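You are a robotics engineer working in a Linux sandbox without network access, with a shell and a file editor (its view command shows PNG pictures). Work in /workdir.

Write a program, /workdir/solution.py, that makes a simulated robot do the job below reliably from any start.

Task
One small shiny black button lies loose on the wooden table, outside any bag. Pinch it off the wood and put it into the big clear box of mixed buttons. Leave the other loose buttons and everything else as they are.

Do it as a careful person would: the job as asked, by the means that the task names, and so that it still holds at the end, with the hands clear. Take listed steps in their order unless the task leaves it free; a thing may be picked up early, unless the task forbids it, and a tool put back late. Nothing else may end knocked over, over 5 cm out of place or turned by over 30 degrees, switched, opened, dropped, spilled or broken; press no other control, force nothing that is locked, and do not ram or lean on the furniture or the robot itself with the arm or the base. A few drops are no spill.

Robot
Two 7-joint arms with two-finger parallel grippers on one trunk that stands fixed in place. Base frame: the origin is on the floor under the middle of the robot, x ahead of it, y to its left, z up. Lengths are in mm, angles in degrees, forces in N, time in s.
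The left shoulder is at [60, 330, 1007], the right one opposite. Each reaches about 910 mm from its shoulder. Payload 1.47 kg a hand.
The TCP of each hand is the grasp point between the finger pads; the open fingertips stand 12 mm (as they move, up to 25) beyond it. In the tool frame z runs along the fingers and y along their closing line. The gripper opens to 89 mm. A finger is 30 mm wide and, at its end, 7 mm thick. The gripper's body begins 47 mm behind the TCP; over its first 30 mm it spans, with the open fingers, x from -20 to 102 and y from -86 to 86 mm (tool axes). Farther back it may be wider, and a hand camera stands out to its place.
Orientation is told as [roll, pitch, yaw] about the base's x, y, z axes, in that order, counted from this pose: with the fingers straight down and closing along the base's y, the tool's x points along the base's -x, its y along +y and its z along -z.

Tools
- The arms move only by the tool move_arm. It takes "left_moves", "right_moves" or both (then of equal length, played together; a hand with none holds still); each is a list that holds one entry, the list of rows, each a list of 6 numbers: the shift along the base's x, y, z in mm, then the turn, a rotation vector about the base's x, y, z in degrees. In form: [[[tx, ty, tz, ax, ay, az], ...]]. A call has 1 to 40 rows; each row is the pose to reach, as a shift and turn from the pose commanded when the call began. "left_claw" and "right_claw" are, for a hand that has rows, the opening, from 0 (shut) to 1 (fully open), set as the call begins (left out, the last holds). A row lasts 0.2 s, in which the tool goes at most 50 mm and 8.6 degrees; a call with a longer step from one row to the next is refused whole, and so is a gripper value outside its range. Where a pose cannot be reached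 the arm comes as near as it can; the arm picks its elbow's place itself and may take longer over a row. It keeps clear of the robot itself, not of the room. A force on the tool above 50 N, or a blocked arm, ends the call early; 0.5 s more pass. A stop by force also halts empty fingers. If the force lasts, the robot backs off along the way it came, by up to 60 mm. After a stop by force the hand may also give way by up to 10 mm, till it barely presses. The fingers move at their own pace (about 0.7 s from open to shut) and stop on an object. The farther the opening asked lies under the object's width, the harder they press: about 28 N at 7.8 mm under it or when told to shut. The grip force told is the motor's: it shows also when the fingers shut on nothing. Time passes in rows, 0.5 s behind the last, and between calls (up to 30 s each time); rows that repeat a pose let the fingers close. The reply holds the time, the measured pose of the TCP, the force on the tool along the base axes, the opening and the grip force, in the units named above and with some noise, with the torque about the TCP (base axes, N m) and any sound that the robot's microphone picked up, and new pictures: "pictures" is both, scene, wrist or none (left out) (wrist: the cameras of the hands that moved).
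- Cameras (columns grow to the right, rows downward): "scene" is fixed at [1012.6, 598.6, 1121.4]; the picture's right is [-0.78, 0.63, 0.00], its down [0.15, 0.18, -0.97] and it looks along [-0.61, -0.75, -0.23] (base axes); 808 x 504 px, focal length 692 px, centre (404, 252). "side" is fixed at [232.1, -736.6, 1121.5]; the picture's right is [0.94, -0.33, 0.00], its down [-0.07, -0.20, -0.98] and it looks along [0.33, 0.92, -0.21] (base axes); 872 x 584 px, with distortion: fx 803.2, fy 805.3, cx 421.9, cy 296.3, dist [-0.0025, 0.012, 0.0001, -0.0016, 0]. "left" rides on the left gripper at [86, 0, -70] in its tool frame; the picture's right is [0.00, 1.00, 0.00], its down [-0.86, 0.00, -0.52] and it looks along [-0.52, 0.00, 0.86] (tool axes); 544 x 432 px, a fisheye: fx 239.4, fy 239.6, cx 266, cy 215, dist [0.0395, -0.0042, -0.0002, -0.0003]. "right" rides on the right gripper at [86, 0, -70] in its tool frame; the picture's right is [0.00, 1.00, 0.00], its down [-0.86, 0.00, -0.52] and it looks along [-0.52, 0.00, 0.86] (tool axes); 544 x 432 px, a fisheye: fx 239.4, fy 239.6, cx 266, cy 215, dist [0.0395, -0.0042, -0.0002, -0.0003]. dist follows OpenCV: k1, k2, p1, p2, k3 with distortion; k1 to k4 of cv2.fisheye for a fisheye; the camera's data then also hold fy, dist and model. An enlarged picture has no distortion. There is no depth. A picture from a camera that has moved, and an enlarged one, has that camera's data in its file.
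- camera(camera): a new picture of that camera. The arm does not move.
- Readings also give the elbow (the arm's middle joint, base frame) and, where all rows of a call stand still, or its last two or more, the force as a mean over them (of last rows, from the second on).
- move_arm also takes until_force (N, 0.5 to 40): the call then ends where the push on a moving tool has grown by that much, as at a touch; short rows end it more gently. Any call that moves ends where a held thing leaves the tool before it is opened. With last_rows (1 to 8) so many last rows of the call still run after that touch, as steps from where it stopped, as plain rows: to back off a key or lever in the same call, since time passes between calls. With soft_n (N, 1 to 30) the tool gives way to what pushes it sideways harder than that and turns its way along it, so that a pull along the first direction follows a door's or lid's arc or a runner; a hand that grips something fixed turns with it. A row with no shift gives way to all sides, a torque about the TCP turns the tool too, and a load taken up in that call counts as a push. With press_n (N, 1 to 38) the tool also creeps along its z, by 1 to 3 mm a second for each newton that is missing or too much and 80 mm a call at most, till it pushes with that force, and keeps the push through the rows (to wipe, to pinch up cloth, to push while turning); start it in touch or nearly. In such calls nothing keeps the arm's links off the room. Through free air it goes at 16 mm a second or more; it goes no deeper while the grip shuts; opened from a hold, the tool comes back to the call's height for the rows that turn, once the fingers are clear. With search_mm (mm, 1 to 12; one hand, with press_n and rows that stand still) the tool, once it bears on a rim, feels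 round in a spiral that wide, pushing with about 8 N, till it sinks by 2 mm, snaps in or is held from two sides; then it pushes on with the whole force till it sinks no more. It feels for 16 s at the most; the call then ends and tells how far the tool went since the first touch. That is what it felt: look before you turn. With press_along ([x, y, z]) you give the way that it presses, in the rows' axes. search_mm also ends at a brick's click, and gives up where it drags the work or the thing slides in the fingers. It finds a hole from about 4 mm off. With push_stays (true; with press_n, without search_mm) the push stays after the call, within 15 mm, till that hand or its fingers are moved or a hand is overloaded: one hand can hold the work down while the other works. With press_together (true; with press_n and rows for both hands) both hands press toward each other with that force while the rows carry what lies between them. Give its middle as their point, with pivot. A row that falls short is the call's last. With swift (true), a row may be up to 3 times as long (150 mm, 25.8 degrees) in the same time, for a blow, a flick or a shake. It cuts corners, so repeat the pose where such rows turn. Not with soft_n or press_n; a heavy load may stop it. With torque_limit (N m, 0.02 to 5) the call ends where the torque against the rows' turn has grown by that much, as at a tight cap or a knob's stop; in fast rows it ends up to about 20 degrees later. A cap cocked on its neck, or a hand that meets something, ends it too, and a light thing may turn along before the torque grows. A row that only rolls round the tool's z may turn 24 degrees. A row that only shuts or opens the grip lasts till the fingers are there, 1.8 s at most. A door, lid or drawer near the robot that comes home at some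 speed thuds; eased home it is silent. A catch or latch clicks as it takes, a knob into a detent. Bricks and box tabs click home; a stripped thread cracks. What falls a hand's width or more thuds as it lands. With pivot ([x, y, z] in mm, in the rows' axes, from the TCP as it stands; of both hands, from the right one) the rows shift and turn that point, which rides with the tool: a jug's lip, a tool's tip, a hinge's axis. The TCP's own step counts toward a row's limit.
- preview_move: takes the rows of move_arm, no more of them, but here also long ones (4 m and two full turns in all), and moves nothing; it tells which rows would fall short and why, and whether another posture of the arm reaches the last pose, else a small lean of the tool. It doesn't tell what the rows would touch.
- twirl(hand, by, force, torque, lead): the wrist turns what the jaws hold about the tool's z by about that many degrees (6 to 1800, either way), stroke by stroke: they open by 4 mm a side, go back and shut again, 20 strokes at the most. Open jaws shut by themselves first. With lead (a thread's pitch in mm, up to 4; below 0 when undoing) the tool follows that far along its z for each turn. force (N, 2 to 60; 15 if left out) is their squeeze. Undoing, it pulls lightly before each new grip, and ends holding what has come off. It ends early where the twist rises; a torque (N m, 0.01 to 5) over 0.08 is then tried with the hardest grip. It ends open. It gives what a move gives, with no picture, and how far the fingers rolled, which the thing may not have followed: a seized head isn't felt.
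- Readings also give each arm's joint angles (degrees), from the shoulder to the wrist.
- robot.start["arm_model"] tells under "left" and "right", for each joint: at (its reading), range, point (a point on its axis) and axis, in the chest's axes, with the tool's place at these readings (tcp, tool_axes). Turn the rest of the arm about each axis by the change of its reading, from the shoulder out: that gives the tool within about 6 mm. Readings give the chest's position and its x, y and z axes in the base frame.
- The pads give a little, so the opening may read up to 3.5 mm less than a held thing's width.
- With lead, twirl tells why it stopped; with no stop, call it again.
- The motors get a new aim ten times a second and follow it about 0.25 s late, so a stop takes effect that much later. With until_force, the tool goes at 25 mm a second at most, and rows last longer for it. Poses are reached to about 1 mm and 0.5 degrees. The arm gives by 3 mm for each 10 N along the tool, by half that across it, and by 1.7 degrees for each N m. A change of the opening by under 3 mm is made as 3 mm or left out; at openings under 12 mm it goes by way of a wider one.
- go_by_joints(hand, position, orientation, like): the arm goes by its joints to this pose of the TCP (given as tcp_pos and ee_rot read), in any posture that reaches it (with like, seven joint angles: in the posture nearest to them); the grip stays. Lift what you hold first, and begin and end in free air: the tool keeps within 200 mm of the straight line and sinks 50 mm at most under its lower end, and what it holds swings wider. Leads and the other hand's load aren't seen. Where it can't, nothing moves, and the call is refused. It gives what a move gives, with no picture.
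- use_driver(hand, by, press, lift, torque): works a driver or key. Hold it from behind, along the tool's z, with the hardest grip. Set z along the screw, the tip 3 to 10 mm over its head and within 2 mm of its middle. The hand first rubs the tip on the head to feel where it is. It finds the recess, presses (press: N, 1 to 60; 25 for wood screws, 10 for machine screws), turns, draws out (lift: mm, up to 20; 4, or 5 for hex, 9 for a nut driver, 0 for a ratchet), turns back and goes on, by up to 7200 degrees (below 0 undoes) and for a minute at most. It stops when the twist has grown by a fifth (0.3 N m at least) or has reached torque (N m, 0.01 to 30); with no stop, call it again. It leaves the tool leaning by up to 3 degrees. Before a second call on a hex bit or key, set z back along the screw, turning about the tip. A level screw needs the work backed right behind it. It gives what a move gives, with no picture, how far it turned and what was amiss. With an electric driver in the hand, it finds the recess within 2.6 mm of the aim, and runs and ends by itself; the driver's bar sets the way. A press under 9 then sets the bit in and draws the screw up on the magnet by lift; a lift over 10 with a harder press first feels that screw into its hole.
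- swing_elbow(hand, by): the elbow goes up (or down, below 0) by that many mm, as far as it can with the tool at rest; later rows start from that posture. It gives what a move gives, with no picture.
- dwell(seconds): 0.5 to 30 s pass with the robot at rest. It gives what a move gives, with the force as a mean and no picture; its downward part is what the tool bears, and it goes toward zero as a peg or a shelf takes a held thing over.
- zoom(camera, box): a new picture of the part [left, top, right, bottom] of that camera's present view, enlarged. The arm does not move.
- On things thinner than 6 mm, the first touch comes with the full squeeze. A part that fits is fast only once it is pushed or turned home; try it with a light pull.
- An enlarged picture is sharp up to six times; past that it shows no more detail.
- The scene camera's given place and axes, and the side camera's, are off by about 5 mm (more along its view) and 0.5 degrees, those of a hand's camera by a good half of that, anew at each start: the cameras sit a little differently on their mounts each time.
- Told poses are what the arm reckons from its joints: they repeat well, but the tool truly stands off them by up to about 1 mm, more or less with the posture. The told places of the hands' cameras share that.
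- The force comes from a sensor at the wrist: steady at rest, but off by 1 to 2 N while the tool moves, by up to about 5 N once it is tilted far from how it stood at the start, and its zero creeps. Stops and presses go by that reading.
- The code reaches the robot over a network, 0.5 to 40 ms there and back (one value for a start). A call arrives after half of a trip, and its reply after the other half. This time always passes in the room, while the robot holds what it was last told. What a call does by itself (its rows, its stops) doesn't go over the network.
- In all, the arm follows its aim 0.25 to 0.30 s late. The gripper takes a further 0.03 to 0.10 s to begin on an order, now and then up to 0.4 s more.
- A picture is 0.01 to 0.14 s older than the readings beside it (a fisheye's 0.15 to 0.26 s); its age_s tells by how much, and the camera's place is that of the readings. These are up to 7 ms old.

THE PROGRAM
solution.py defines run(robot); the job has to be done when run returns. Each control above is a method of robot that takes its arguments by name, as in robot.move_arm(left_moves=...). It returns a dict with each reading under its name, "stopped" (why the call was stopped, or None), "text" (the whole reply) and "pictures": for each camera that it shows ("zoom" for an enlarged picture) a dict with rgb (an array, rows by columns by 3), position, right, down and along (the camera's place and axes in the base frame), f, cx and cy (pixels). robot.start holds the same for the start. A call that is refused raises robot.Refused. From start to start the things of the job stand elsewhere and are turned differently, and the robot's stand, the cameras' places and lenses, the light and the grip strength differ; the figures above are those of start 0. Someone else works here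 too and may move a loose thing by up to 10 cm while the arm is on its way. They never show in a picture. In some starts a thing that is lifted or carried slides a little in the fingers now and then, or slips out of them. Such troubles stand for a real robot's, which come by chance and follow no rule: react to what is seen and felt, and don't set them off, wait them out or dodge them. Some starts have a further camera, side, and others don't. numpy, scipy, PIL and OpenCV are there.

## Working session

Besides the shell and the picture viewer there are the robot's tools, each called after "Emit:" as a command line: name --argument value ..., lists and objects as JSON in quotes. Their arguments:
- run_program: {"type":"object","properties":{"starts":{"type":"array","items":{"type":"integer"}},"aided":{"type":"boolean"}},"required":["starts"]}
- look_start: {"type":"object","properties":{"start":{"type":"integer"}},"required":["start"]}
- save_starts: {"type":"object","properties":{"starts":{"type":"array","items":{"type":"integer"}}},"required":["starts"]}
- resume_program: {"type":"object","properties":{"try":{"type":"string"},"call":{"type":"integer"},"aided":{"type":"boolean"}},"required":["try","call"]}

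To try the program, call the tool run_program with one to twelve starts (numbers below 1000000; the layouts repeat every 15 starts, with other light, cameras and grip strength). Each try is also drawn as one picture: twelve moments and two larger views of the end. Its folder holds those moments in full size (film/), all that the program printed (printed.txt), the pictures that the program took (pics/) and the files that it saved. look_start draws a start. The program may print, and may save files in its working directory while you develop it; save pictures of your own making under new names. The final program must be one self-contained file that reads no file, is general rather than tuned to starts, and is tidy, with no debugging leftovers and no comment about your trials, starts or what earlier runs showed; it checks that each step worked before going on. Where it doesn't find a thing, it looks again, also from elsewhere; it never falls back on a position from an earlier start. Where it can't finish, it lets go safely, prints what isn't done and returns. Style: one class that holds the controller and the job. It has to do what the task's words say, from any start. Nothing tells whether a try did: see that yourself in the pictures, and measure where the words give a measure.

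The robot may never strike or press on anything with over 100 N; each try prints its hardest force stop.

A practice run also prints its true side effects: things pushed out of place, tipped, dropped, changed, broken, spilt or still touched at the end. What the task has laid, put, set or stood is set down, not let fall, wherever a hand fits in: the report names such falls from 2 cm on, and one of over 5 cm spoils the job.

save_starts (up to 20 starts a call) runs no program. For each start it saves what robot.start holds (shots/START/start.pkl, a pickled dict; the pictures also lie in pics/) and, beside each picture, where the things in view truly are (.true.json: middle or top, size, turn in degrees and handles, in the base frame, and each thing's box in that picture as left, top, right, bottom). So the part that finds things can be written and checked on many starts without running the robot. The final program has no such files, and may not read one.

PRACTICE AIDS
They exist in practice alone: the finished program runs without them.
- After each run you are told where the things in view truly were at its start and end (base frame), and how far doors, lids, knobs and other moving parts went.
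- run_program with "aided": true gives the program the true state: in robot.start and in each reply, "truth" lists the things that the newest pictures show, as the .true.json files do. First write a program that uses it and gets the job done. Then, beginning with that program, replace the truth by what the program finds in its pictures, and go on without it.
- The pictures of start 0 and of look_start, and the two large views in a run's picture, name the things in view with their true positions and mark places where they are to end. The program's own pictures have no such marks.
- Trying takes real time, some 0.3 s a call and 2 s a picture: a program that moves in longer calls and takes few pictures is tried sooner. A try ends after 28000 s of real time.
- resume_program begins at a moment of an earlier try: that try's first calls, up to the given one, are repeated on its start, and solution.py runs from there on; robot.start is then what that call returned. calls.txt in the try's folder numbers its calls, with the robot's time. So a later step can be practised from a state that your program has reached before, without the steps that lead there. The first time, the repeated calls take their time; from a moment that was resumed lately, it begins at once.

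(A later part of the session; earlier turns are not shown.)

Emit:
run_program --starts '[52,53,54,55,56,57,58,59,60,61,62,63]' --aided true

```text
start 52: the program ran to its end; ended at 157 s after 89 calls; force stops 0; side effects: none; picture: runs/034_start52/film.png
truly, at the start (base frame, mm): small button middle [407.0, 206.0, 741.0], turned -171.0 degrees; button box middle [722.0, -71.0, 779.0], turned -44.0 degrees; baseball cap middle [578.0, 316.0, 768.0]; zip bag middle [581.0, 124.0, 740.0]; zip bag middle [752.0, 209.0, 741.0]; large button middle [652.0, 87.0, 742.0], turned -28.0 degrees; large button middle [625.0, 71.0, 742.0], turned 12.0 degrees; large button middle [608.0, 43.0, 742.0], turned 52.0 degrees; small button middle [692.0, 108.0, 741.0], turned 79.0 degrees; zip bag middle [752.0, 191.0, 740.0]; zip bag middle [720.0, 133.0, 741.0]; zip bag middle [784.0, 235.0, 742.0]
truly, at the end (base frame, mm): small button middle [745.0, -49.0, 798.0], turned 43.0 degrees; button box middle [722.0, -71.0, 779.0], turned -44.0 degrees
Done: the black button is in the box.
top=68 .....! .top=61 pinch:ok carry:ok set_down:ok(61) ..table_is_clear:ok | z 70>59>58 moved 20+4

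start 53: the program ran to its end; ended at 1362 s after 1909 calls; force stops 0; side effects: small button was let fall 4 cm into its place; picture: runs/034_start53/film.png
truly, at the start (base frame, mm): small button middle [450.0, 275.0, 741.0], turned -94.0 degrees; button box middle [722.0, 0.0, 779.0], turned -44.0 degrees; baseball cap middle [577.0, 387.0, 768.0]; large button middle [608.0, 114.0, 742.0], turned 52.0 degrees; large button middle [625.0, 142.0, 742.0], turned 12.0 degrees; zip bag middle [581.0, 195.0, 740.0]; large button middle [652.0, 158.0, 742.0], turned -28.0 degrees
truly, at the end (base frame, mm): small button middle [603.0, 117.0, 745.0], turned -68.0 degrees; button box middle [722.0, 0.0, 779.0], turned -44.0 degrees
Not done: the black button is not in the box, since the button would not stay in the fingers.
top=68 .......! .top=63 pinch:ok carry:NO(h=9 w=0.0 out=140 heap=63.0) pinch:ok carry:NO(h=83 w=0.0 out=27 heap=63.0) pinch:NO(h=0 w=20.8 out=42 heap=63.0) pinch:NO(h=16 w=23.5 out=40 heap=63.0) pinch:NO(h=-0 w=20.5 out=40 heap=63.0) pinch:NO(h=-0 w=20.5 out=39 heap=63.0) pinch:NO(h=0 w=20.5 out=39 heap=63.0) pinch:NO(h=0 w=20.5 out=39 heap=63.0) pinch:NO(h=0 w=20.5 out=39 heap=63.0) pinch:NO(h=0 w=20.8 out=42 heap=63.0) pinch:NO(h=0 w=20.8 out=39 heap=63.0) pinch:NO(h=0 w=20.8 out=41 heap=63.0) pinch:NO(h=0 w=20.5 out=43 heap=63.0) pinch:NO(h=16 w=23.5 out=40 heap=63.0) pinch:NO(h=0 w=20.5 out=40 heap=63.0) pinch:NO(h=0 w=20.8 out=40 heap=63.0) pinch:NO(h=0 w=20.8 out=40 heap=63.0) pinch:NO(h=0 w=20.8 out=42 heap=63.0) pinch:NO(h=0 w=20.8 out=42 heap=63.0) pinch:NO(h=0 w=20.8 out=41 heap=63.0) | z 5>5>5 moved 0+1

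start 54: the program ran to its end; ended at 165 s after 168 calls; force stops 0; side effects: button black on the floor; button black was dropped, not set down; small button was let fall 82 cm into its place; picture: runs/034_start54/film.png
truly, at the start (base frame, mm): small button middle [421.0, 159.0, 741.0], turned 60.0 degrees; button box middle [722.0, -71.0, 779.0], turned -44.0 degrees; baseball cap middle [578.0, 316.0, 768.0]; zip bag middle [581.0, 124.0, 740.0]; large button middle [625.0, 71.0, 742.0], turned 12.0 degrees; large button middle [608.0, 43.0, 742.0], turned 52.0 degrees; large button middle [652.0, 87.0, 742.0], turned -28.0 degrees
truly, at the end (base frame, mm): small button middle [281.0, -322.0, 1.0], turned 146.0 degrees; button box middle [722.0, -71.0, 779.0], turned -44.0 degrees
Not done: the black button is not in the box, since it was heard to fall and was not found again.
top=70 .....! .top=63 pinch:ok carry:NO(h=84 w=0.0 out=-2 heap=63.0) .| z -734>-739>-739 moved 38+0

start 55: the program ran to its end; ended at 144 s after 77 calls; force stops 0; side effects: none; picture: runs/034_start55/film.png
truly, at the start (base frame, mm): small button middle [428.0, 274.0, 741.0], turned 79.0 degrees; button box middle [722.0, 0.0, 779.0], turned -44.0 degrees; large button middle [608.0, 114.0, 742.0], turned 52.0 degrees
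truly, at the end (base frame, mm): small button middle [706.0, 45.0, 783.0], turned -167.0 degrees; button box middle [722.0, 0.0, 779.0], turned -44.0 degrees
Done: the black button is in the box.
top=71 .! .top=65 pinch:ok carry:ok set_down:ok(65) ...table_is_clear:ok | z 69>51>43 moved 19+9

start 56: the program ran to its end; ended at 180 s after 132 calls; force stops 0; side effects: none; picture: runs/034_start56/film.png
truly, at the start (base frame, mm): small button middle [455.0, 189.0, 741.0], turned 50.0 degrees; button box middle [722.0, -70.0, 779.0], turned -44.0 degrees; baseball cap middle [577.0, 317.0, 768.0]; zip bag middle [581.0, 124.0, 740.0]; large button middle [625.0, 71.0, 742.0], turned 12.0 degrees; large button middle [608.0, 44.0, 742.0], turned 52.0 degrees; large button middle [652.0, 87.0, 742.0], turned -28.0 degrees; small button middle [692.0, 109.0, 741.0], turned 79.0 degrees; zip bag middle [720.0, 133.0, 741.0]; zip bag middle [752.0, 209.0, 741.0]; zip bag middle [752.0, 191.0, 740.0]
truly, at the end (base frame, mm): small button middle [722.0, -60.0, 792.0], turned -48.0 degrees; button box middle [722.0, -70.0, 779.0], turned -44.0 degrees
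Done: the black button is in the box.
top=69 ....! .top=62 pinch:ok carry:NO(h=9 w=0.0 out=218 heap=62.0) pinch:NO(h=2 w=0.0 out=221 heap=62.0) pinch:ok carry:ok set_down:ok(62) .table_is_clear:ok | z 71>54>52 moved 17+2

start 57: the program ran to its end; ended at 160 s after 163 calls; force stops 0; side effects: none; picture: runs/034_start57/film.png
truly, at the start (base frame, mm): small button middle [538.0, 53.0, 741.0], turned -79.0 degrees; button box middle [722.0, -70.0, 779.0], turned -44.0 degrees; baseball cap middle [577.0, 317.0, 768.0]; zip bag middle [581.0, 124.0, 740.0]; large button middle [625.0, 71.0, 742.0], turned 12.0 degrees; large button middle [608.0, 44.0, 742.0], turned 52.0 degrees; large button middle [652.0, 87.0, 742.0], turned -28.0 degrees; small button middle [692.0, 109.0, 741.0], turned 79.0 degrees
truly, at the end (base frame, mm): small button middle [695.0, -25.0, 778.0], turned 111.0 degrees; button box middle [722.0, -70.0, 779.0], turned -44.0 degrees
The button slipped out over the box and is nowhere on the table.
Done: the black button is in the box.
top=69 .....! .top=63 pinch:ok carry:NO(h=73 w=0.0 out=-87 heap=63.0) .| z 60>60>38 moved 0+60

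start 58: the program ran to its end; ended at 135 s after 87 calls; force stops 0; side effects: none; picture: runs/034_start58/film.png
truly, at the start (base frame, mm): small button middle [401.0, 169.0, 741.0], turned -130.0 degrees; button box middle [687.0, -106.0, 779.0], turned -44.0 degrees; baseball cap middle [542.0, 281.0, 768.0]; zip bag middle [546.0, 89.0, 740.0]; large button middle [590.0, 36.0, 742.0], turned 12.0 degrees; large button middle [573.0, 8.0, 742.0], turned 52.0 degrees; large button middle [616.0, 52.0, 742.0], turned -28.0 degrees; small button middle [656.0, 73.0, 741.0], turned 79.0 degrees; zip bag middle [685.0, 98.0, 741.0]; zip bag middle [716.0, 174.0, 741.0]; zip bag middle [716.0, 156.0, 740.0]
truly, at the end (base frame, mm): small button middle [638.0, -20.0, 779.0], turned 17.0 degrees; button box middle [687.0, -106.0, 779.0], turned -44.0 degrees
Done: the black button is in the box.
top=67 ....! .top=61 pinch:ok carry:ok set_down:ok(61) .table_is_clear:ok | z 67>59>40 moved 19+43

start 59: the program ran to its end; ended at 134 s after 81 calls; force stops 0; side effects: none; picture: runs/034_start59/film.png
truly, at the start (base frame, mm): small button middle [421.0, 186.0, 741.0], turned -65.0 degrees; button box middle [722.0, -71.0, 779.0], turned -44.0 degrees; baseball cap middle [578.0, 316.0, 768.0]; zip bag middle [581.0, 124.0, 740.0]; large button middle [625.0, 71.0, 742.0], turned 12.0 degrees; large button middle [652.0, 87.0, 742.0], turned -28.0 degrees; large button middle [608.0, 43.0, 742.0], turned 52.0 degrees; small button middle [692.0, 108.0, 741.0], turned 79.0 degrees; zip bag middle [720.0, 133.0, 741.0]; zip bag middle [752.0, 209.0, 741.0]; zip bag middle [752.0, 191.0, 740.0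]; zip bag middle [784.0, 235.0, 742.0]; bag of a few white buttons middle [803.0, 285.0, 743.0], turned -45.0 degrees; zip bag middle [776.0, 124.0, 743.0]
truly, at the end (base frame, mm): small button middle [707.0, -31.0, 787.0], turned 67.0 degrees; button box middle [722.0, -71.0, 779.0], turned -44.0 degrees
Done: the black button is in the box.
top=70 ..! .top=62 pinch:ok carry:ok set_down:ok(62) ..table_is_clear:ok | z 67>50>47 moved 20+4

start 60: the program ran to its end; ended at 133 s after 82 calls; force stops 0; side effects: none; picture: runs/034_start60/film.png
truly, at the start (base frame, mm): small button middle [443.0, 164.0, 741.0], turned 13.0 degrees; button box middle [652.0, -70.0, 779.0], turned -44.0 degrees; baseball cap middle [507.0, 317.0, 768.0]; zip bag middle [511.0, 124.0, 740.0]; large button middle [554.0, 71.0, 742.0], turned 12.0 degrees; large button middle [581.0, 87.0, 742.0], turned -28.0 degrees; large button middle [538.0, 44.0, 742.0], turned 52.0 degrees; small button middle [621.0, 109.0, 741.0], turned 79.0 degrees; zip bag middle [649.0, 133.0, 741.0]; zip bag middle [681.0, 209.0, 741.0]; zip bag middle [681.0, 191.0, 740.0]; zip bag middle [713.0, 235.0, 742.0]; zip bag middle [705.0, 124.0, 743.0]; bag of a few white buttons middle [732.0, 285.0, 743.0], turned -45.0 degrees
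truly, at the end (base frame, mm): small button middle [661.0, -44.0, 791.0], turned 6.0 degrees; button box middle [652.0, -70.0, 779.0], turned -44.0 degrees
Done: the black button is in the box.
top=70 ....! .top=63 pinch:ok carry:ok set_down:ok(63) .table_is_clear:ok | z 67>52>51 moved 16+1

start 61: the program ran to its end; ended at 158 s after 114 calls; force stops 0; side effects: none; picture: runs/034_start61/film.png
truly, at the start (base frame, mm): small button middle [395.0, 206.0, 741.0], turned 1.0 degrees; button box middle [652.0, -71.0, 779.0], turned -44.0 degrees; baseball cap middle [507.0, 316.0, 768.0]; zip bag middle [511.0, 124.0, 740.0]; large button middle [538.0, 43.0, 742.0], turned 52.0 degrees; large button middle [554.0, 71.0, 742.0], turned 12.0 degrees; large button middle [581.0, 87.0, 742.0], turned -28.0 degrees; zip bag middle [681.0, 209.0, 741.0]; small button middle [621.0, 108.0, 741.0], turned 79.0 degrees; zip bag middle [649.0, 133.0, 741.0]; zip bag middle [681.0, 191.0, 740.0]; zip bag middle [713.0, 235.0, 742.0]; bag of a few white buttons middle [732.0, 285.0, 743.0], turned -45.0 degrees; zip bag middle [705.0, 124.0, 743.0]; large button middle [708.0, 39.0, 742.0], turned 110.0 degrees; bag of cord locks middle [767.0, 203.0, 746.0], turned -45.0 degrees
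truly, at the end (base frame, mm): small button middle [609.0, -50.0, 796.0], turned 74.0 degrees; button box middle [652.0, -71.0, 779.0], turned -44.0 degrees
Done: the black button is in the box.
top=72 ....! .top=65 pinch:ok carry:NO(h=8 w=0.0 out=175 heap=65.0) pinch:ok carry:ok set_down:ok(65) .table_is_clear:ok | z 69>55>55 moved 15+0

start 62: the program ran to its end; ended at 144 s after 85 calls; force stops 0; side effects: none; picture: runs/034_start62/film.png
truly, at the start (base frame, mm): small button middle [536.0, 95.0, 741.0], turned 137.0 degrees; button box middle [722.0, -70.0, 779.0], turned -44.0 degrees; baseball cap middle [577.0, 317.0, 768.0]; zip bag middle [581.0, 124.0, 740.0]; large button middle [625.0, 71.0, 742.0], turned 12.0 degrees; large button middle [608.0, 44.0, 742.0], turned 52.0 degrees; large button middle [652.0, 87.0, 742.0], turned -28.0 degrees; small button middle [692.0, 109.0, 741.0], turned 79.0 degrees; zip bag middle [720.0, 133.0, 741.0]
truly, at the end (base frame, mm): small button middle [649.0, -13.0, 768.0], turned 174.0 degrees; button box middle [722.0, -70.0, 779.0], turned -44.0 degrees
Done: the black button is in the box.
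top=68 ...! .top=59 pinch:ok carry:ok set_down:ok(59) ..table_is_clear:ok | z 65>52>27 moved 15+44

start 63: the program ran to its end; ended at 140 s after 78 calls; force stops 0; side effects: none; picture: runs/034_start63/film.png
truly, at the start (base frame, mm): small button middle [439.0, 176.0, 741.0], turned 110.0 degrees; button box middle [687.0, -35.0, 779.0], turned -44.0 degrees; baseball cap middle [542.0, 352.0, 768.0]; zip bag middle [546.0, 160.0, 740.0]; large button middle [590.0, 107.0, 742.0], turned 12.0 degrees; large button middle [573.0, 79.0, 742.0], turned 52.0 degrees; large button middle [616.0, 122.0, 742.0], turned -28.0 degrees
truly, at the end (base frame, mm): small button middle [626.0, 22.0, 789.0], turned 83.0 degrees; button box middle [687.0, -35.0, 779.0], turned -44.0 degrees
Done: the black button is in the box.
top=70 ...! .top=62 pinch:ok carry:ok set_down:ok(62) ..table_is_clear:ok | z 66>58>49 moved 17+35
```

```bash
cd /workdir; wc -l job.py devwrap.py; sed -n 1,400p job.py
```

```text
  749 job.py
   55 devwrap.py
  804 total
"""Pinch the loose black button off the table and set it down in the box of mixed buttons.

The left hand does the job; the right one stands aside and keeps its camera on the box.
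Lengths are in mm, angles in degrees and forces in N.
"""
import cv2
import numpy as np
from scipy import ndimage
from scipy.spatial.transform import Rotation

# The things of the job.
BUTTON_WIDTH, BUTTON_THICKNESS = 12.0, 3.0
BOX_SIZE, BOX_HEIGHT, RIM_WIDTH = np.array([262.0, 178.0]), 78.0, 15.0

# The hand, in tool axes.
TOOL_DOWN = np.diag([-1.0, 1.0, -1.0])
CAMERA_MOUNT = np.array([86.0, 0.0, -70.0])
FULL_OPENING, OPENING = 89.0, 24.0
TIP = 25.3  # how far the fingertips stand beyond the TCP at small openings
FINGER_WIDTH, FINGER_THICKNESS = 30.0, 7.0
TIP_EDGE = 13.1  # x of the fingertips' outline as the hand's camera sees it
# Its parts as (height over the fingertips, least x, most x, half width along y).
HAND_PARTS = [(0, -15, 15, 19), (17, -15, 15, 27), (38, -20, 20, 45), (45, -20, 20, 58),
              (72, -20, 40, 62), (85, -20, 102, 62)]

# The arms.
SHOULDERS = {"left": (60.0, 330.0), "right": (60.0, -330.0)}
UPRIGHT_REACH = 705.0  # how far from its shoulder an arm holds the tool upright
HAND_LENGTH = 220.0  # reach gained for each radian that the tool leans out
WRIST_RANGE = 165.0  # how far the last joint may roll either way

# Where the hands look from, as (x, y, yaw); the left hand's places come in stereo pairs.
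LOOK_Z = 1040.0
WATCH_POST = (620.0, -350.0, 5.0)
LOOKOUTS = [((650.0, 130.0, 45.0), (530.0, 150.0, 45.0)),
            ((700.0, 330.0, 45.0), (600.0, 390.0, 45.0)),
            ((400.0, 300.0, 90.0), (400.0, 180.0, 90.0)),
            ((620.0, 0.0, 10.0), (500.0, 0.0, 10.0))]
ELBOW_UP = [20.0, 0.0, 0.0, 100.0, 0.0, 80.0, -115.0]  # a posture far from the joints' ends
MAP_CENTRE, MAP_HALF, MAP_STEP = (620.0, 100.0), 480.0, 3.0

WOOD, FILM = 0.28, 0.12  # least warmth of bare wood, and of wood seen through film
BOX_MATCH = 0.45  # least score of a fit that counts as the box
STRAY = 150.0  # how far the button may have gone from where it was last known to be
CLEARANCE = 10.0  # kept between the moving hand and whatever is under it
CROSSING = BOX_HEIGHT + 7.0  # height of the fingertips as they carry the button over the rim
HOVER = BOX_HEIGHT + 25.0  # fingertips this high pass well over everything on the table
HEAP_GAP = 3.0  # left between the fingertips and the highest buttons in the box
TOUCH = 3.0
ATTEMPTS = 20


def turn(yaw):
    cos, sin = np.cos(np.radians(yaw)), np.sin(np.radians(yaw))
    return np.array([[cos, -sin], [sin, cos]])


def tool_plane(yaw):
    """The x and y axes of the upright tool, as columns in the base's x and y."""
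    return turn(yaw) @ TOOL_DOWN[:2, :2]


def square_grid(centre, half, step):
    ticks = np.arange(-half, half + step / 2, step)
    return np.dstack(np.meshgrid(centre[0] + ticks, centre[1] + ticks, indexing="ij"))


def at_height(points, z):
    return np.concatenate([points, np.full((*np.shape(points)[:-1], 1), z)], axis=-1)


def lean(places, hand="left"):
    """Rotation vectors (radians) that lean the tool out as far as it takes to reach places."""
    outward = np.asarray(places)[..., :2] - SHOULDERS[hand]
    distance = np.linalg.norm(outward, axis=-1, keepdims=True)
    angle = np.clip((distance - UPRIGHT_REACH) / HAND_LENGTH, 0.0, 0.7)
    return angle * np.cross(at_height(outward / distance, 0.0), [0.0, 0.0, 1.0])


def tip_drop(place):
    """How far the lower fingertip hangs under the TCP at this place."""
    angle = np.linalg.norm(lean(place))
    return TIP * np.cos(angle) + (OPENING / 2 + FINGER_THICKNESS) * np.sin(angle)


def sample(layer, grid, points):
    """The values that a layer over a square grid has at these points."""
    cells = (points - grid[0, 0]) / (grid[1, 0, 0] - grid[0, 0, 0])
    return ndimage.map_coordinates(layer, np.moveaxis(cells, -1, 0), order=0, mode="nearest")


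def peak(score):
    return np.unravel_index(np.argmax(score), score.shape)


def blur(image, sigma):
    return cv2.GaussianBlur(image.astype(np.float32), (0, 0), sigma)


def mean_under(image, mask):
    """For each pixel, the image's mean under the mask centred on it."""
    kernel = (mask / mask.sum()).astype(np.float32)
    return cv2.filter2D(image.astype(np.float32), -1, kernel, borderType=cv2.BORDER_CONSTANT)


def morph(mask, operation, diameter):
    size = int(round(diameter)) | 1
    disc = cv2.getStructuringElement(cv2.MORPH_ELLIPSE, (size, size))
    return cv2.morphologyEx(mask.astype(np.uint8), operation, disc) > 0


def warmth(image):
    """Red against blue, whatever the brightness: high on wood, 0 on grey, below 0 on blue."""
    return (image[..., 0] - image[..., 2]) / (image[..., 0] + image[..., 2] + 12.0)


def woody(image, least=WOOD):
    red, green, blue = np.moveaxis(image, -1, 0)
    hue = (green - blue) / np.maximum(red - blue, 1.0)
    return (warmth(image) > least) & (hue > 0.25) & (hue < 0.85)


def detail(image, fine, coarse):
    grey = np.log(image.mean(axis=-1) + 12.0)
    return blur(grey, fine) - blur(grey, coarse)


def project(picture, points):
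    """Pixel columns and rows of base-frame points, and whether they lie in the picture."""
    axes = np.array([picture["right"], picture["down"], picture["along"]])
    x, y, z = np.moveaxis((points - picture["position"]) @ axes.T, -1, 0)
    radius = np.hypot(x, y) + 1e-9
    angle = np.arctan2(radius, z)
    if picture.get("model") == "fisheye":
        reach = angle * np.polyval([*picture["dist"][::-1], 1.0], angle ** 2)
    else:
        reach = radius / np.maximum(z, 1e-3)
    column = picture["cx"] + picture["f"] * reach * x / radius
    row = picture["cy"] + picture.get("fy", picture["f"]) * reach * y / radius
    rows, columns = picture["rgb"].shape[:2]
    inside = (column > 0) & (column < columns - 1) & (row > 0) & (row < rows - 1)
    return column, row, inside & (angle < np.radians(61.0))


def behind_hand(picture, points):
    """Which points the hand, opened to OPENING, hides from its own camera."""
    x, y, z = np.moveaxis((points - picture["position"]) @ picture["tool"], -1, 0)
    scale = (CAMERA_MOUNT[0] - FINGER_WIDTH / 2) / np.maximum(-x, 1e-6)
    across, depth = np.abs(y * scale), CAMERA_MOUNT[2] + z * scale
    fingers = across < np.interp(depth, [-30, -15, 5, TIP], [62, 34, 29, 22])
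    return (depth < -30) | (fingers & (depth < TIP + 5))


def colours_at(picture, points):
    column, row, inside = project(picture, points)
    image = cv2.remap(picture["rgb"], np.float32(column), np.float32(row), cv2.INTER_LINEAR)
    return image.astype(np.float32), inside


def top_view(picture, grid, z):
    """The picture laid onto a level grid at height z, and where it shows that grid."""
    points = at_height(grid, z)
    image, inside = colours_at(picture, points)
    return image, inside & ~behind_hand(picture, points)


def likeness(pair, grid, z):
    """How well two pictures agree at each grid point, if what they show there is at height z."""
    (first, seen_first), (second, seen_second) = (top_view(p, grid, z) for p in pair)
    a, b = detail(first, 0.7, 4.0), detail(second, 0.7, 4.0)
    spread = np.sqrt((blur(a * a, 3.0) + 1e-4) * (blur(b * b, 3.0) + 1e-4))
    return blur(a * b, 3.0) / spread * (seen_first & seen_second), woody(first) & woody(second)


def table_height(pair, grid):
    """The height at which the wood in two pictures agrees best, or None."""
    levels = np.arange(LOOK_Z - 500.0, LOOK_Z - 150.0, 3.0)
    scores = []
    for z in levels:
        agreement, wood = likeness(pair, grid, z)
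        scores.append(agreement[wood].sum() / max(wood.sum(), 2000))
    return levels[np.argmax(scores)] if max(scores) > 0.4 else None


def stereo_heights(pair, grid, table_z, step):
    """How high over the table the things on a grid stand; NaN where the pictures don't tell."""
    heights = np.arange(0.0, BOX_HEIGHT + 8.0, step)
    agreement = np.array([likeness(pair, grid, table_z + height)[0] for height in heights])
    return np.where(agreement.max(axis=0) > 0.6, heights[agreement.argmax(axis=0)], np.nan)


def fit_box(picture, grid, table_z):
    """(score, middle, yaw) of the best bright rim of the box's size around a busy filling."""
    step = grid[1, 0, 0] - grid[0, 0, 0]
    image, seen = top_view(picture, grid, table_z + BOX_HEIGHT)
    slope = np.gradient(blur(np.log(image[..., 2] + 15.0), 3.0 / step), step)
    hessian = np.array([np.gradient(part, step) for part in slope])
    busy = np.sqrt(blur(detail(image, 1.5 / step, 6.0 / step) ** 2, 6.0 / step)) * seen
    busy = np.minimum(busy / np.percentile(busy[seen], 95), 1.0)
    around = square_grid((0.0, 0.0), 56 * step, step)
    best = (0.0, None, None)
    for yaw in range(-90, 90, 2):
        outward = np.abs(around @ turn(yaw)) - BOX_SIZE / 2
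        bends = [np.einsum("i,ijkl,j->kl", axis, hessian, axis) for axis in turn(yaw).T]
        rim = 0.0
        for across, along in ((0, 1), (1, 0)):
            ridge = np.clip((-bends[across] - np.abs(bends[along])) / 0.005, 0.0, 1.0) * seen
            sides = (np.abs(outward[..., across] + 4.0) < 2.0) & (outward[..., along] < -30.0)
            rim = rim + mean_under(ridge, sides) / 2
        score = rim * mean_under(busy, (outward < -25.0).all(axis=-1))
        if score.max() > best[0]:
            best = (score.max(), grid[peak(score)], yaw)
    return best


def black_buttons(picture, centre, half, table_z):
    """Every dark, colourless spot of the button's size that has wood or film around it."""
    step = 0.4
    grid = square_grid(centre, half, step)
    image, seen = top_view(picture, grid, table_z + BUTTON_THICKNESS)
    image = blur(image, 1.0)
    red = image[..., 0]
    ground = cv2.morphologyEx(red, cv2.MORPH_CLOSE, np.ones((int(22 / step),) * 2, np.uint8))
    dark = seen & ((red < 0.45 * ground) | ((red < 0.62 * ground) & (warmth(image) < 0.2)))
    dark = morph(morph(dark, cv2.MORPH_CLOSE, 2.0 / step), cv2.MORPH_OPEN, 2.0 / step)
    labels = ndimage.label(dark)[0]
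    pad, found = int(8 / step), []
    for label, bounds in enumerate(ndimage.find_objects(labels), 1):
        if any(part.start < pad or part.stop > len(grid) - pad for part in bounds):
            continue
        window = tuple(slice(part.start - pad, part.stop + pad) for part in bounds)
        spot, patch = labels[window] == label, image[window]
        outward = ndimage.distance_transform_edt(~spot) * step
        ring = (outward > 2.5) & (outward < 7.0)
        around = np.median(patch[ring], axis=0)
        body = spot & (warmth(patch) < 0.55 * warmth(around))  # the spot without its shadow
        if not max(16.0 / step ** 2, 0.3 * spot.sum()) < body.sum() < 240.0 / step ** 2:
            continue
        points, colour = grid[window][body], np.median(patch[body], axis=0)
        spread, axes = np.linalg.eigh(np.cov(points.T))
        width, length = 4 * np.sqrt(np.abs(spread))
        free = woody(patch, FILM)[ring].mean()
        if (7.0 < length < 21.0 and free > 0.7 and seen[window][ring].mean() > 0.9
                and warmth(colour) > -0.2 and colour.max() < 0.55 * around.mean()):
            found.append({"place": points.mean(axis=0), "axis": axes[:, 1], "free": free,
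                          "on_edge": width < 0.7 * length,
                          "on_wood": woody(patch)[ring].mean() > 0.8})
    return found


def between_jaws(picture, opening, aim):
    """The button's tool x and y near `aim`, measured from the fingertips around it, or None."""
    grid = square_grid((0.0, 0.0), 32.0, 0.25)
    points = picture["tcp"] + at_height(grid, TIP) @ picture["tool"].T
    image = blur(colours_at(picture, points)[0], 1.0)
    # The ground is warmer than the button and the fingers, or, where film covers it, brighter.
    ground = np.maximum(warmth(image), 0.0) + 0.3 * np.log(image[..., 0] + 12.0)
    x, y = np.moveaxis(grid, -1, 0)
    back, out = TIP_EDGE - x, np.abs(y) - opening / 2
    tips = (back > 0) & (back < 4) & (out > 0) & (out < FINGER_THICKNESS)
    beside = (back > -3) & (back < 4) & (out > -3) & (out < FINGER_THICKNESS + 4) & ~tips
    score = mean_under(ground, beside) - mean_under(ground, tips)
    score *= np.abs(grid).max(axis=-1) < 10.0
    if score.max() < 0.18:
        return None
    camera_error = grid[peak(score)]
    flat = np.hypot(x, y) - BUTTON_WIDTH / 2
    on_edge = np.maximum(np.abs(x) - 6.5, np.abs(y) - BUTTON_THICKNESS / 2)
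    best, found = 0.18, None
    for outline, parallax in ((flat, 3.0), (on_edge, 8.5)):
        places = grid - camera_error + [parallax, 0.0]
        in_gap = (np.abs(places - aim) < [10.0, opening / 2 - 4.0]).all(axis=-1)
        beside = (outline > 0.5) & (outline < 2.0)
        score = (mean_under(ground, beside) - mean_under(ground, outline < 0.0)) * in_gap
        if score.max() > best:
            best, found = score.max(), places[peak(score)]
    return found


def hand_underside(yaw, margin):
    """Points under the hand's parts, from the TCP, and their heights over the fingertips."""
    points = square_grid((0.0, 0.0), 120.0, MAP_STEP).reshape(-1, 2)
    x, y = (points @ tool_plane(yaw)).T
    heights = np.full(len(points), np.inf)
    for height, least, most, half in reversed(HAND_PARTS):
        heights[(x > least - margin) & (x < most + margin) & (np.abs(y) < half + margin)] = height
    return points[np.isfinite(heights)], heights[np.isfinite(heights)]


def sight_lines():
    """Points on the camera's lines of sight to the fingertips: tool x and y, and height."""
    tips = np.array([[TIP_EDGE + 4.0, side * (OPENING / 2 + 4.0), 0.0] for side in (-1, 0, 1)])
    camera = [*CAMERA_MOUNT[:2], TIP - CAMERA_MOUNT[2]]
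    lines = tips + np.linspace(0.2, 1.0, 20)[:, None, None] * (camera - tips)
    return lines[..., :2], lines[..., 2]


class ButtonJob:
    def __init__(self, robot):
        self.robot = robot
        self.state = robot.start
        self.yaw = 0.0
        self.map = square_grid(MAP_CENTRE, MAP_HALF, MAP_STEP)
        self.wood = np.zeros(self.map.shape[:2], bool)
        self.relief = np.full(self.map.shape[:2], np.nan)  # heights over the table
        self.inland = None  # distances from the table's edge, below 0 off the table
        self.seen_z = None  # the table's height as the left camera sees it
        self.table_z = None  # the same, until the fingers have felt it
        self.box = None  # its middle and yaw
        self.lookouts = None  # the pair of places from which it was found
        self.heap_top = None  # how high the buttons lie in the box
        self.summit = None  # their highest place, in the box's axes
        self.landing = None  # a broad, high place that the hand reaches well, in the same axes
        self.last_place = np.full(2, np.inf)  # where the button was last seen or held
        self.missed_yaws = []
        self.thud = False  # whether something was heard to fall since the last pinch began

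    # Moving

    def take(self, reply):
        self.state = reply
        self.thud = self.thud or "thud" in (reply.get("heard") or "")

    def tcp(self, hand="left"):
        return np.array(self.state[f"{hand}_tcp_pos"], float)

    def attitude(self, hand="left"):
        return Rotation.from_euler("xyz", self.state[f"{hand}_ee_rot"], degrees=True)

    def opening(self):
        return self.state["left_gripper_width"]

    def holding(self):
        return self.state["left_gripper_force"] > 5.0 and 1.2 < self.opening() < BUTTON_WIDTH + 2.0

    def tip_height(self):
        return self.tcp()[2] - tip_drop(self.tcp()) - self.table_z

    def over(self, place, height):
        """The TCP position that puts the fingertips this high over a place on the table."""
        return np.array([*place, self.table_z + height + tip_drop(place)])

    def rows(self, points, yaw, hand="left", step=45.0):
        """Rows that take a hand through these TCP positions, fingers down, at this yaw."""
        twist = Rotation.from_euler("z", yaw, degrees=True) * self.attitude(hand).inv()
        rows = [np.zeros(6)]
        for point in np.reshape(points, (-1, 3)):
            swing = (Rotation.from_rotvec(lean(point, hand)) * twist).as_rotvec(degrees=True)
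            goal = np.array([point - self.tcp(hand), swing]).ravel()
            way, angle = np.linalg.norm((goal - rows[-1]).reshape(2, 3), axis=1)
            rows.extend(np.linspace(rows[-1], goal, int(max(way / step, angle / 8.0)) + 2)[1:])
        return np.array(rows[1:]).tolist()

    def play(self, rows, hand="left", opening=None, **options):
        """Play rows on one hand; returns why the call stopped early, if it did."""
        options[f"{hand}_moves"] = [rows]
        if opening is not None:
            options[f"{hand}_claw"] = opening / FULL_OPENING
        self.take(self.robot.move_arm(**options))
        return self.state["stopped"]

    def move(self, points, yaw=None, step=45.0, **options):
        self.yaw = self.yaw if yaw is None else yaw
        return self.play(self.rows(points, self.yaw, step=step), **options)

    def travel(self, points, yaw=None, **options):
        """A move through free air, in which nothing may stop the hand."""
        while yaw is not None and abs(yaw - self.yaw) > 150.0:
            self.travel(self.tcp(), (yaw + self.yaw) / 2)
        stopped = self.move(points, yaw, **options)
        if stopped:
            raise RuntimeError(f"the hand was stopped on its way ({stopped})")

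    def stay(self, count=1, **options):
        return self.play([[0.0] * 6] * count, **options)

    def rise(self, height=HOVER, **options):
        if self.table_z is not None and self.tip_height() < height - 2.0:
            self.move(self.over(self.tcp()[:2], height), **options)

    def feel_down(self, lowest):
        """Go straight down till the fingers touch; False if they meet nothing over `lowest`."""
        return bool(self.move(self.over(self.tcp()[:2], lowest), step=4.0, until_force=TOUCH))

    def let_go(self):
        """Open the fingers a little and draw them out, gently at first."""
        self.stay(5, opening=OPENING)
        if self.table_z is not None:
            self.rise(min(self.tip_height() + 24.0, HOVER), step=3.0)
            self.rise()

    def get_ready(self):
        post = [*WATCH_POST[:2], LOOK_Z + 60.0]
        self.play(self.rows(post, WATCH_POST[2], "right"), "right", OPENING)
        x, y, yaw = LOOKOUTS[0][1]
        try:
            self.take(self.robot.go_by_joints(hand="left", position=[x, y, LOOK_Z],
                                              orientation=[0.0, 0.0, yaw], like=ELBOW_UP))
        except self.robot.Refused:
            print("The left arm goes on in the posture that it has.")
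```

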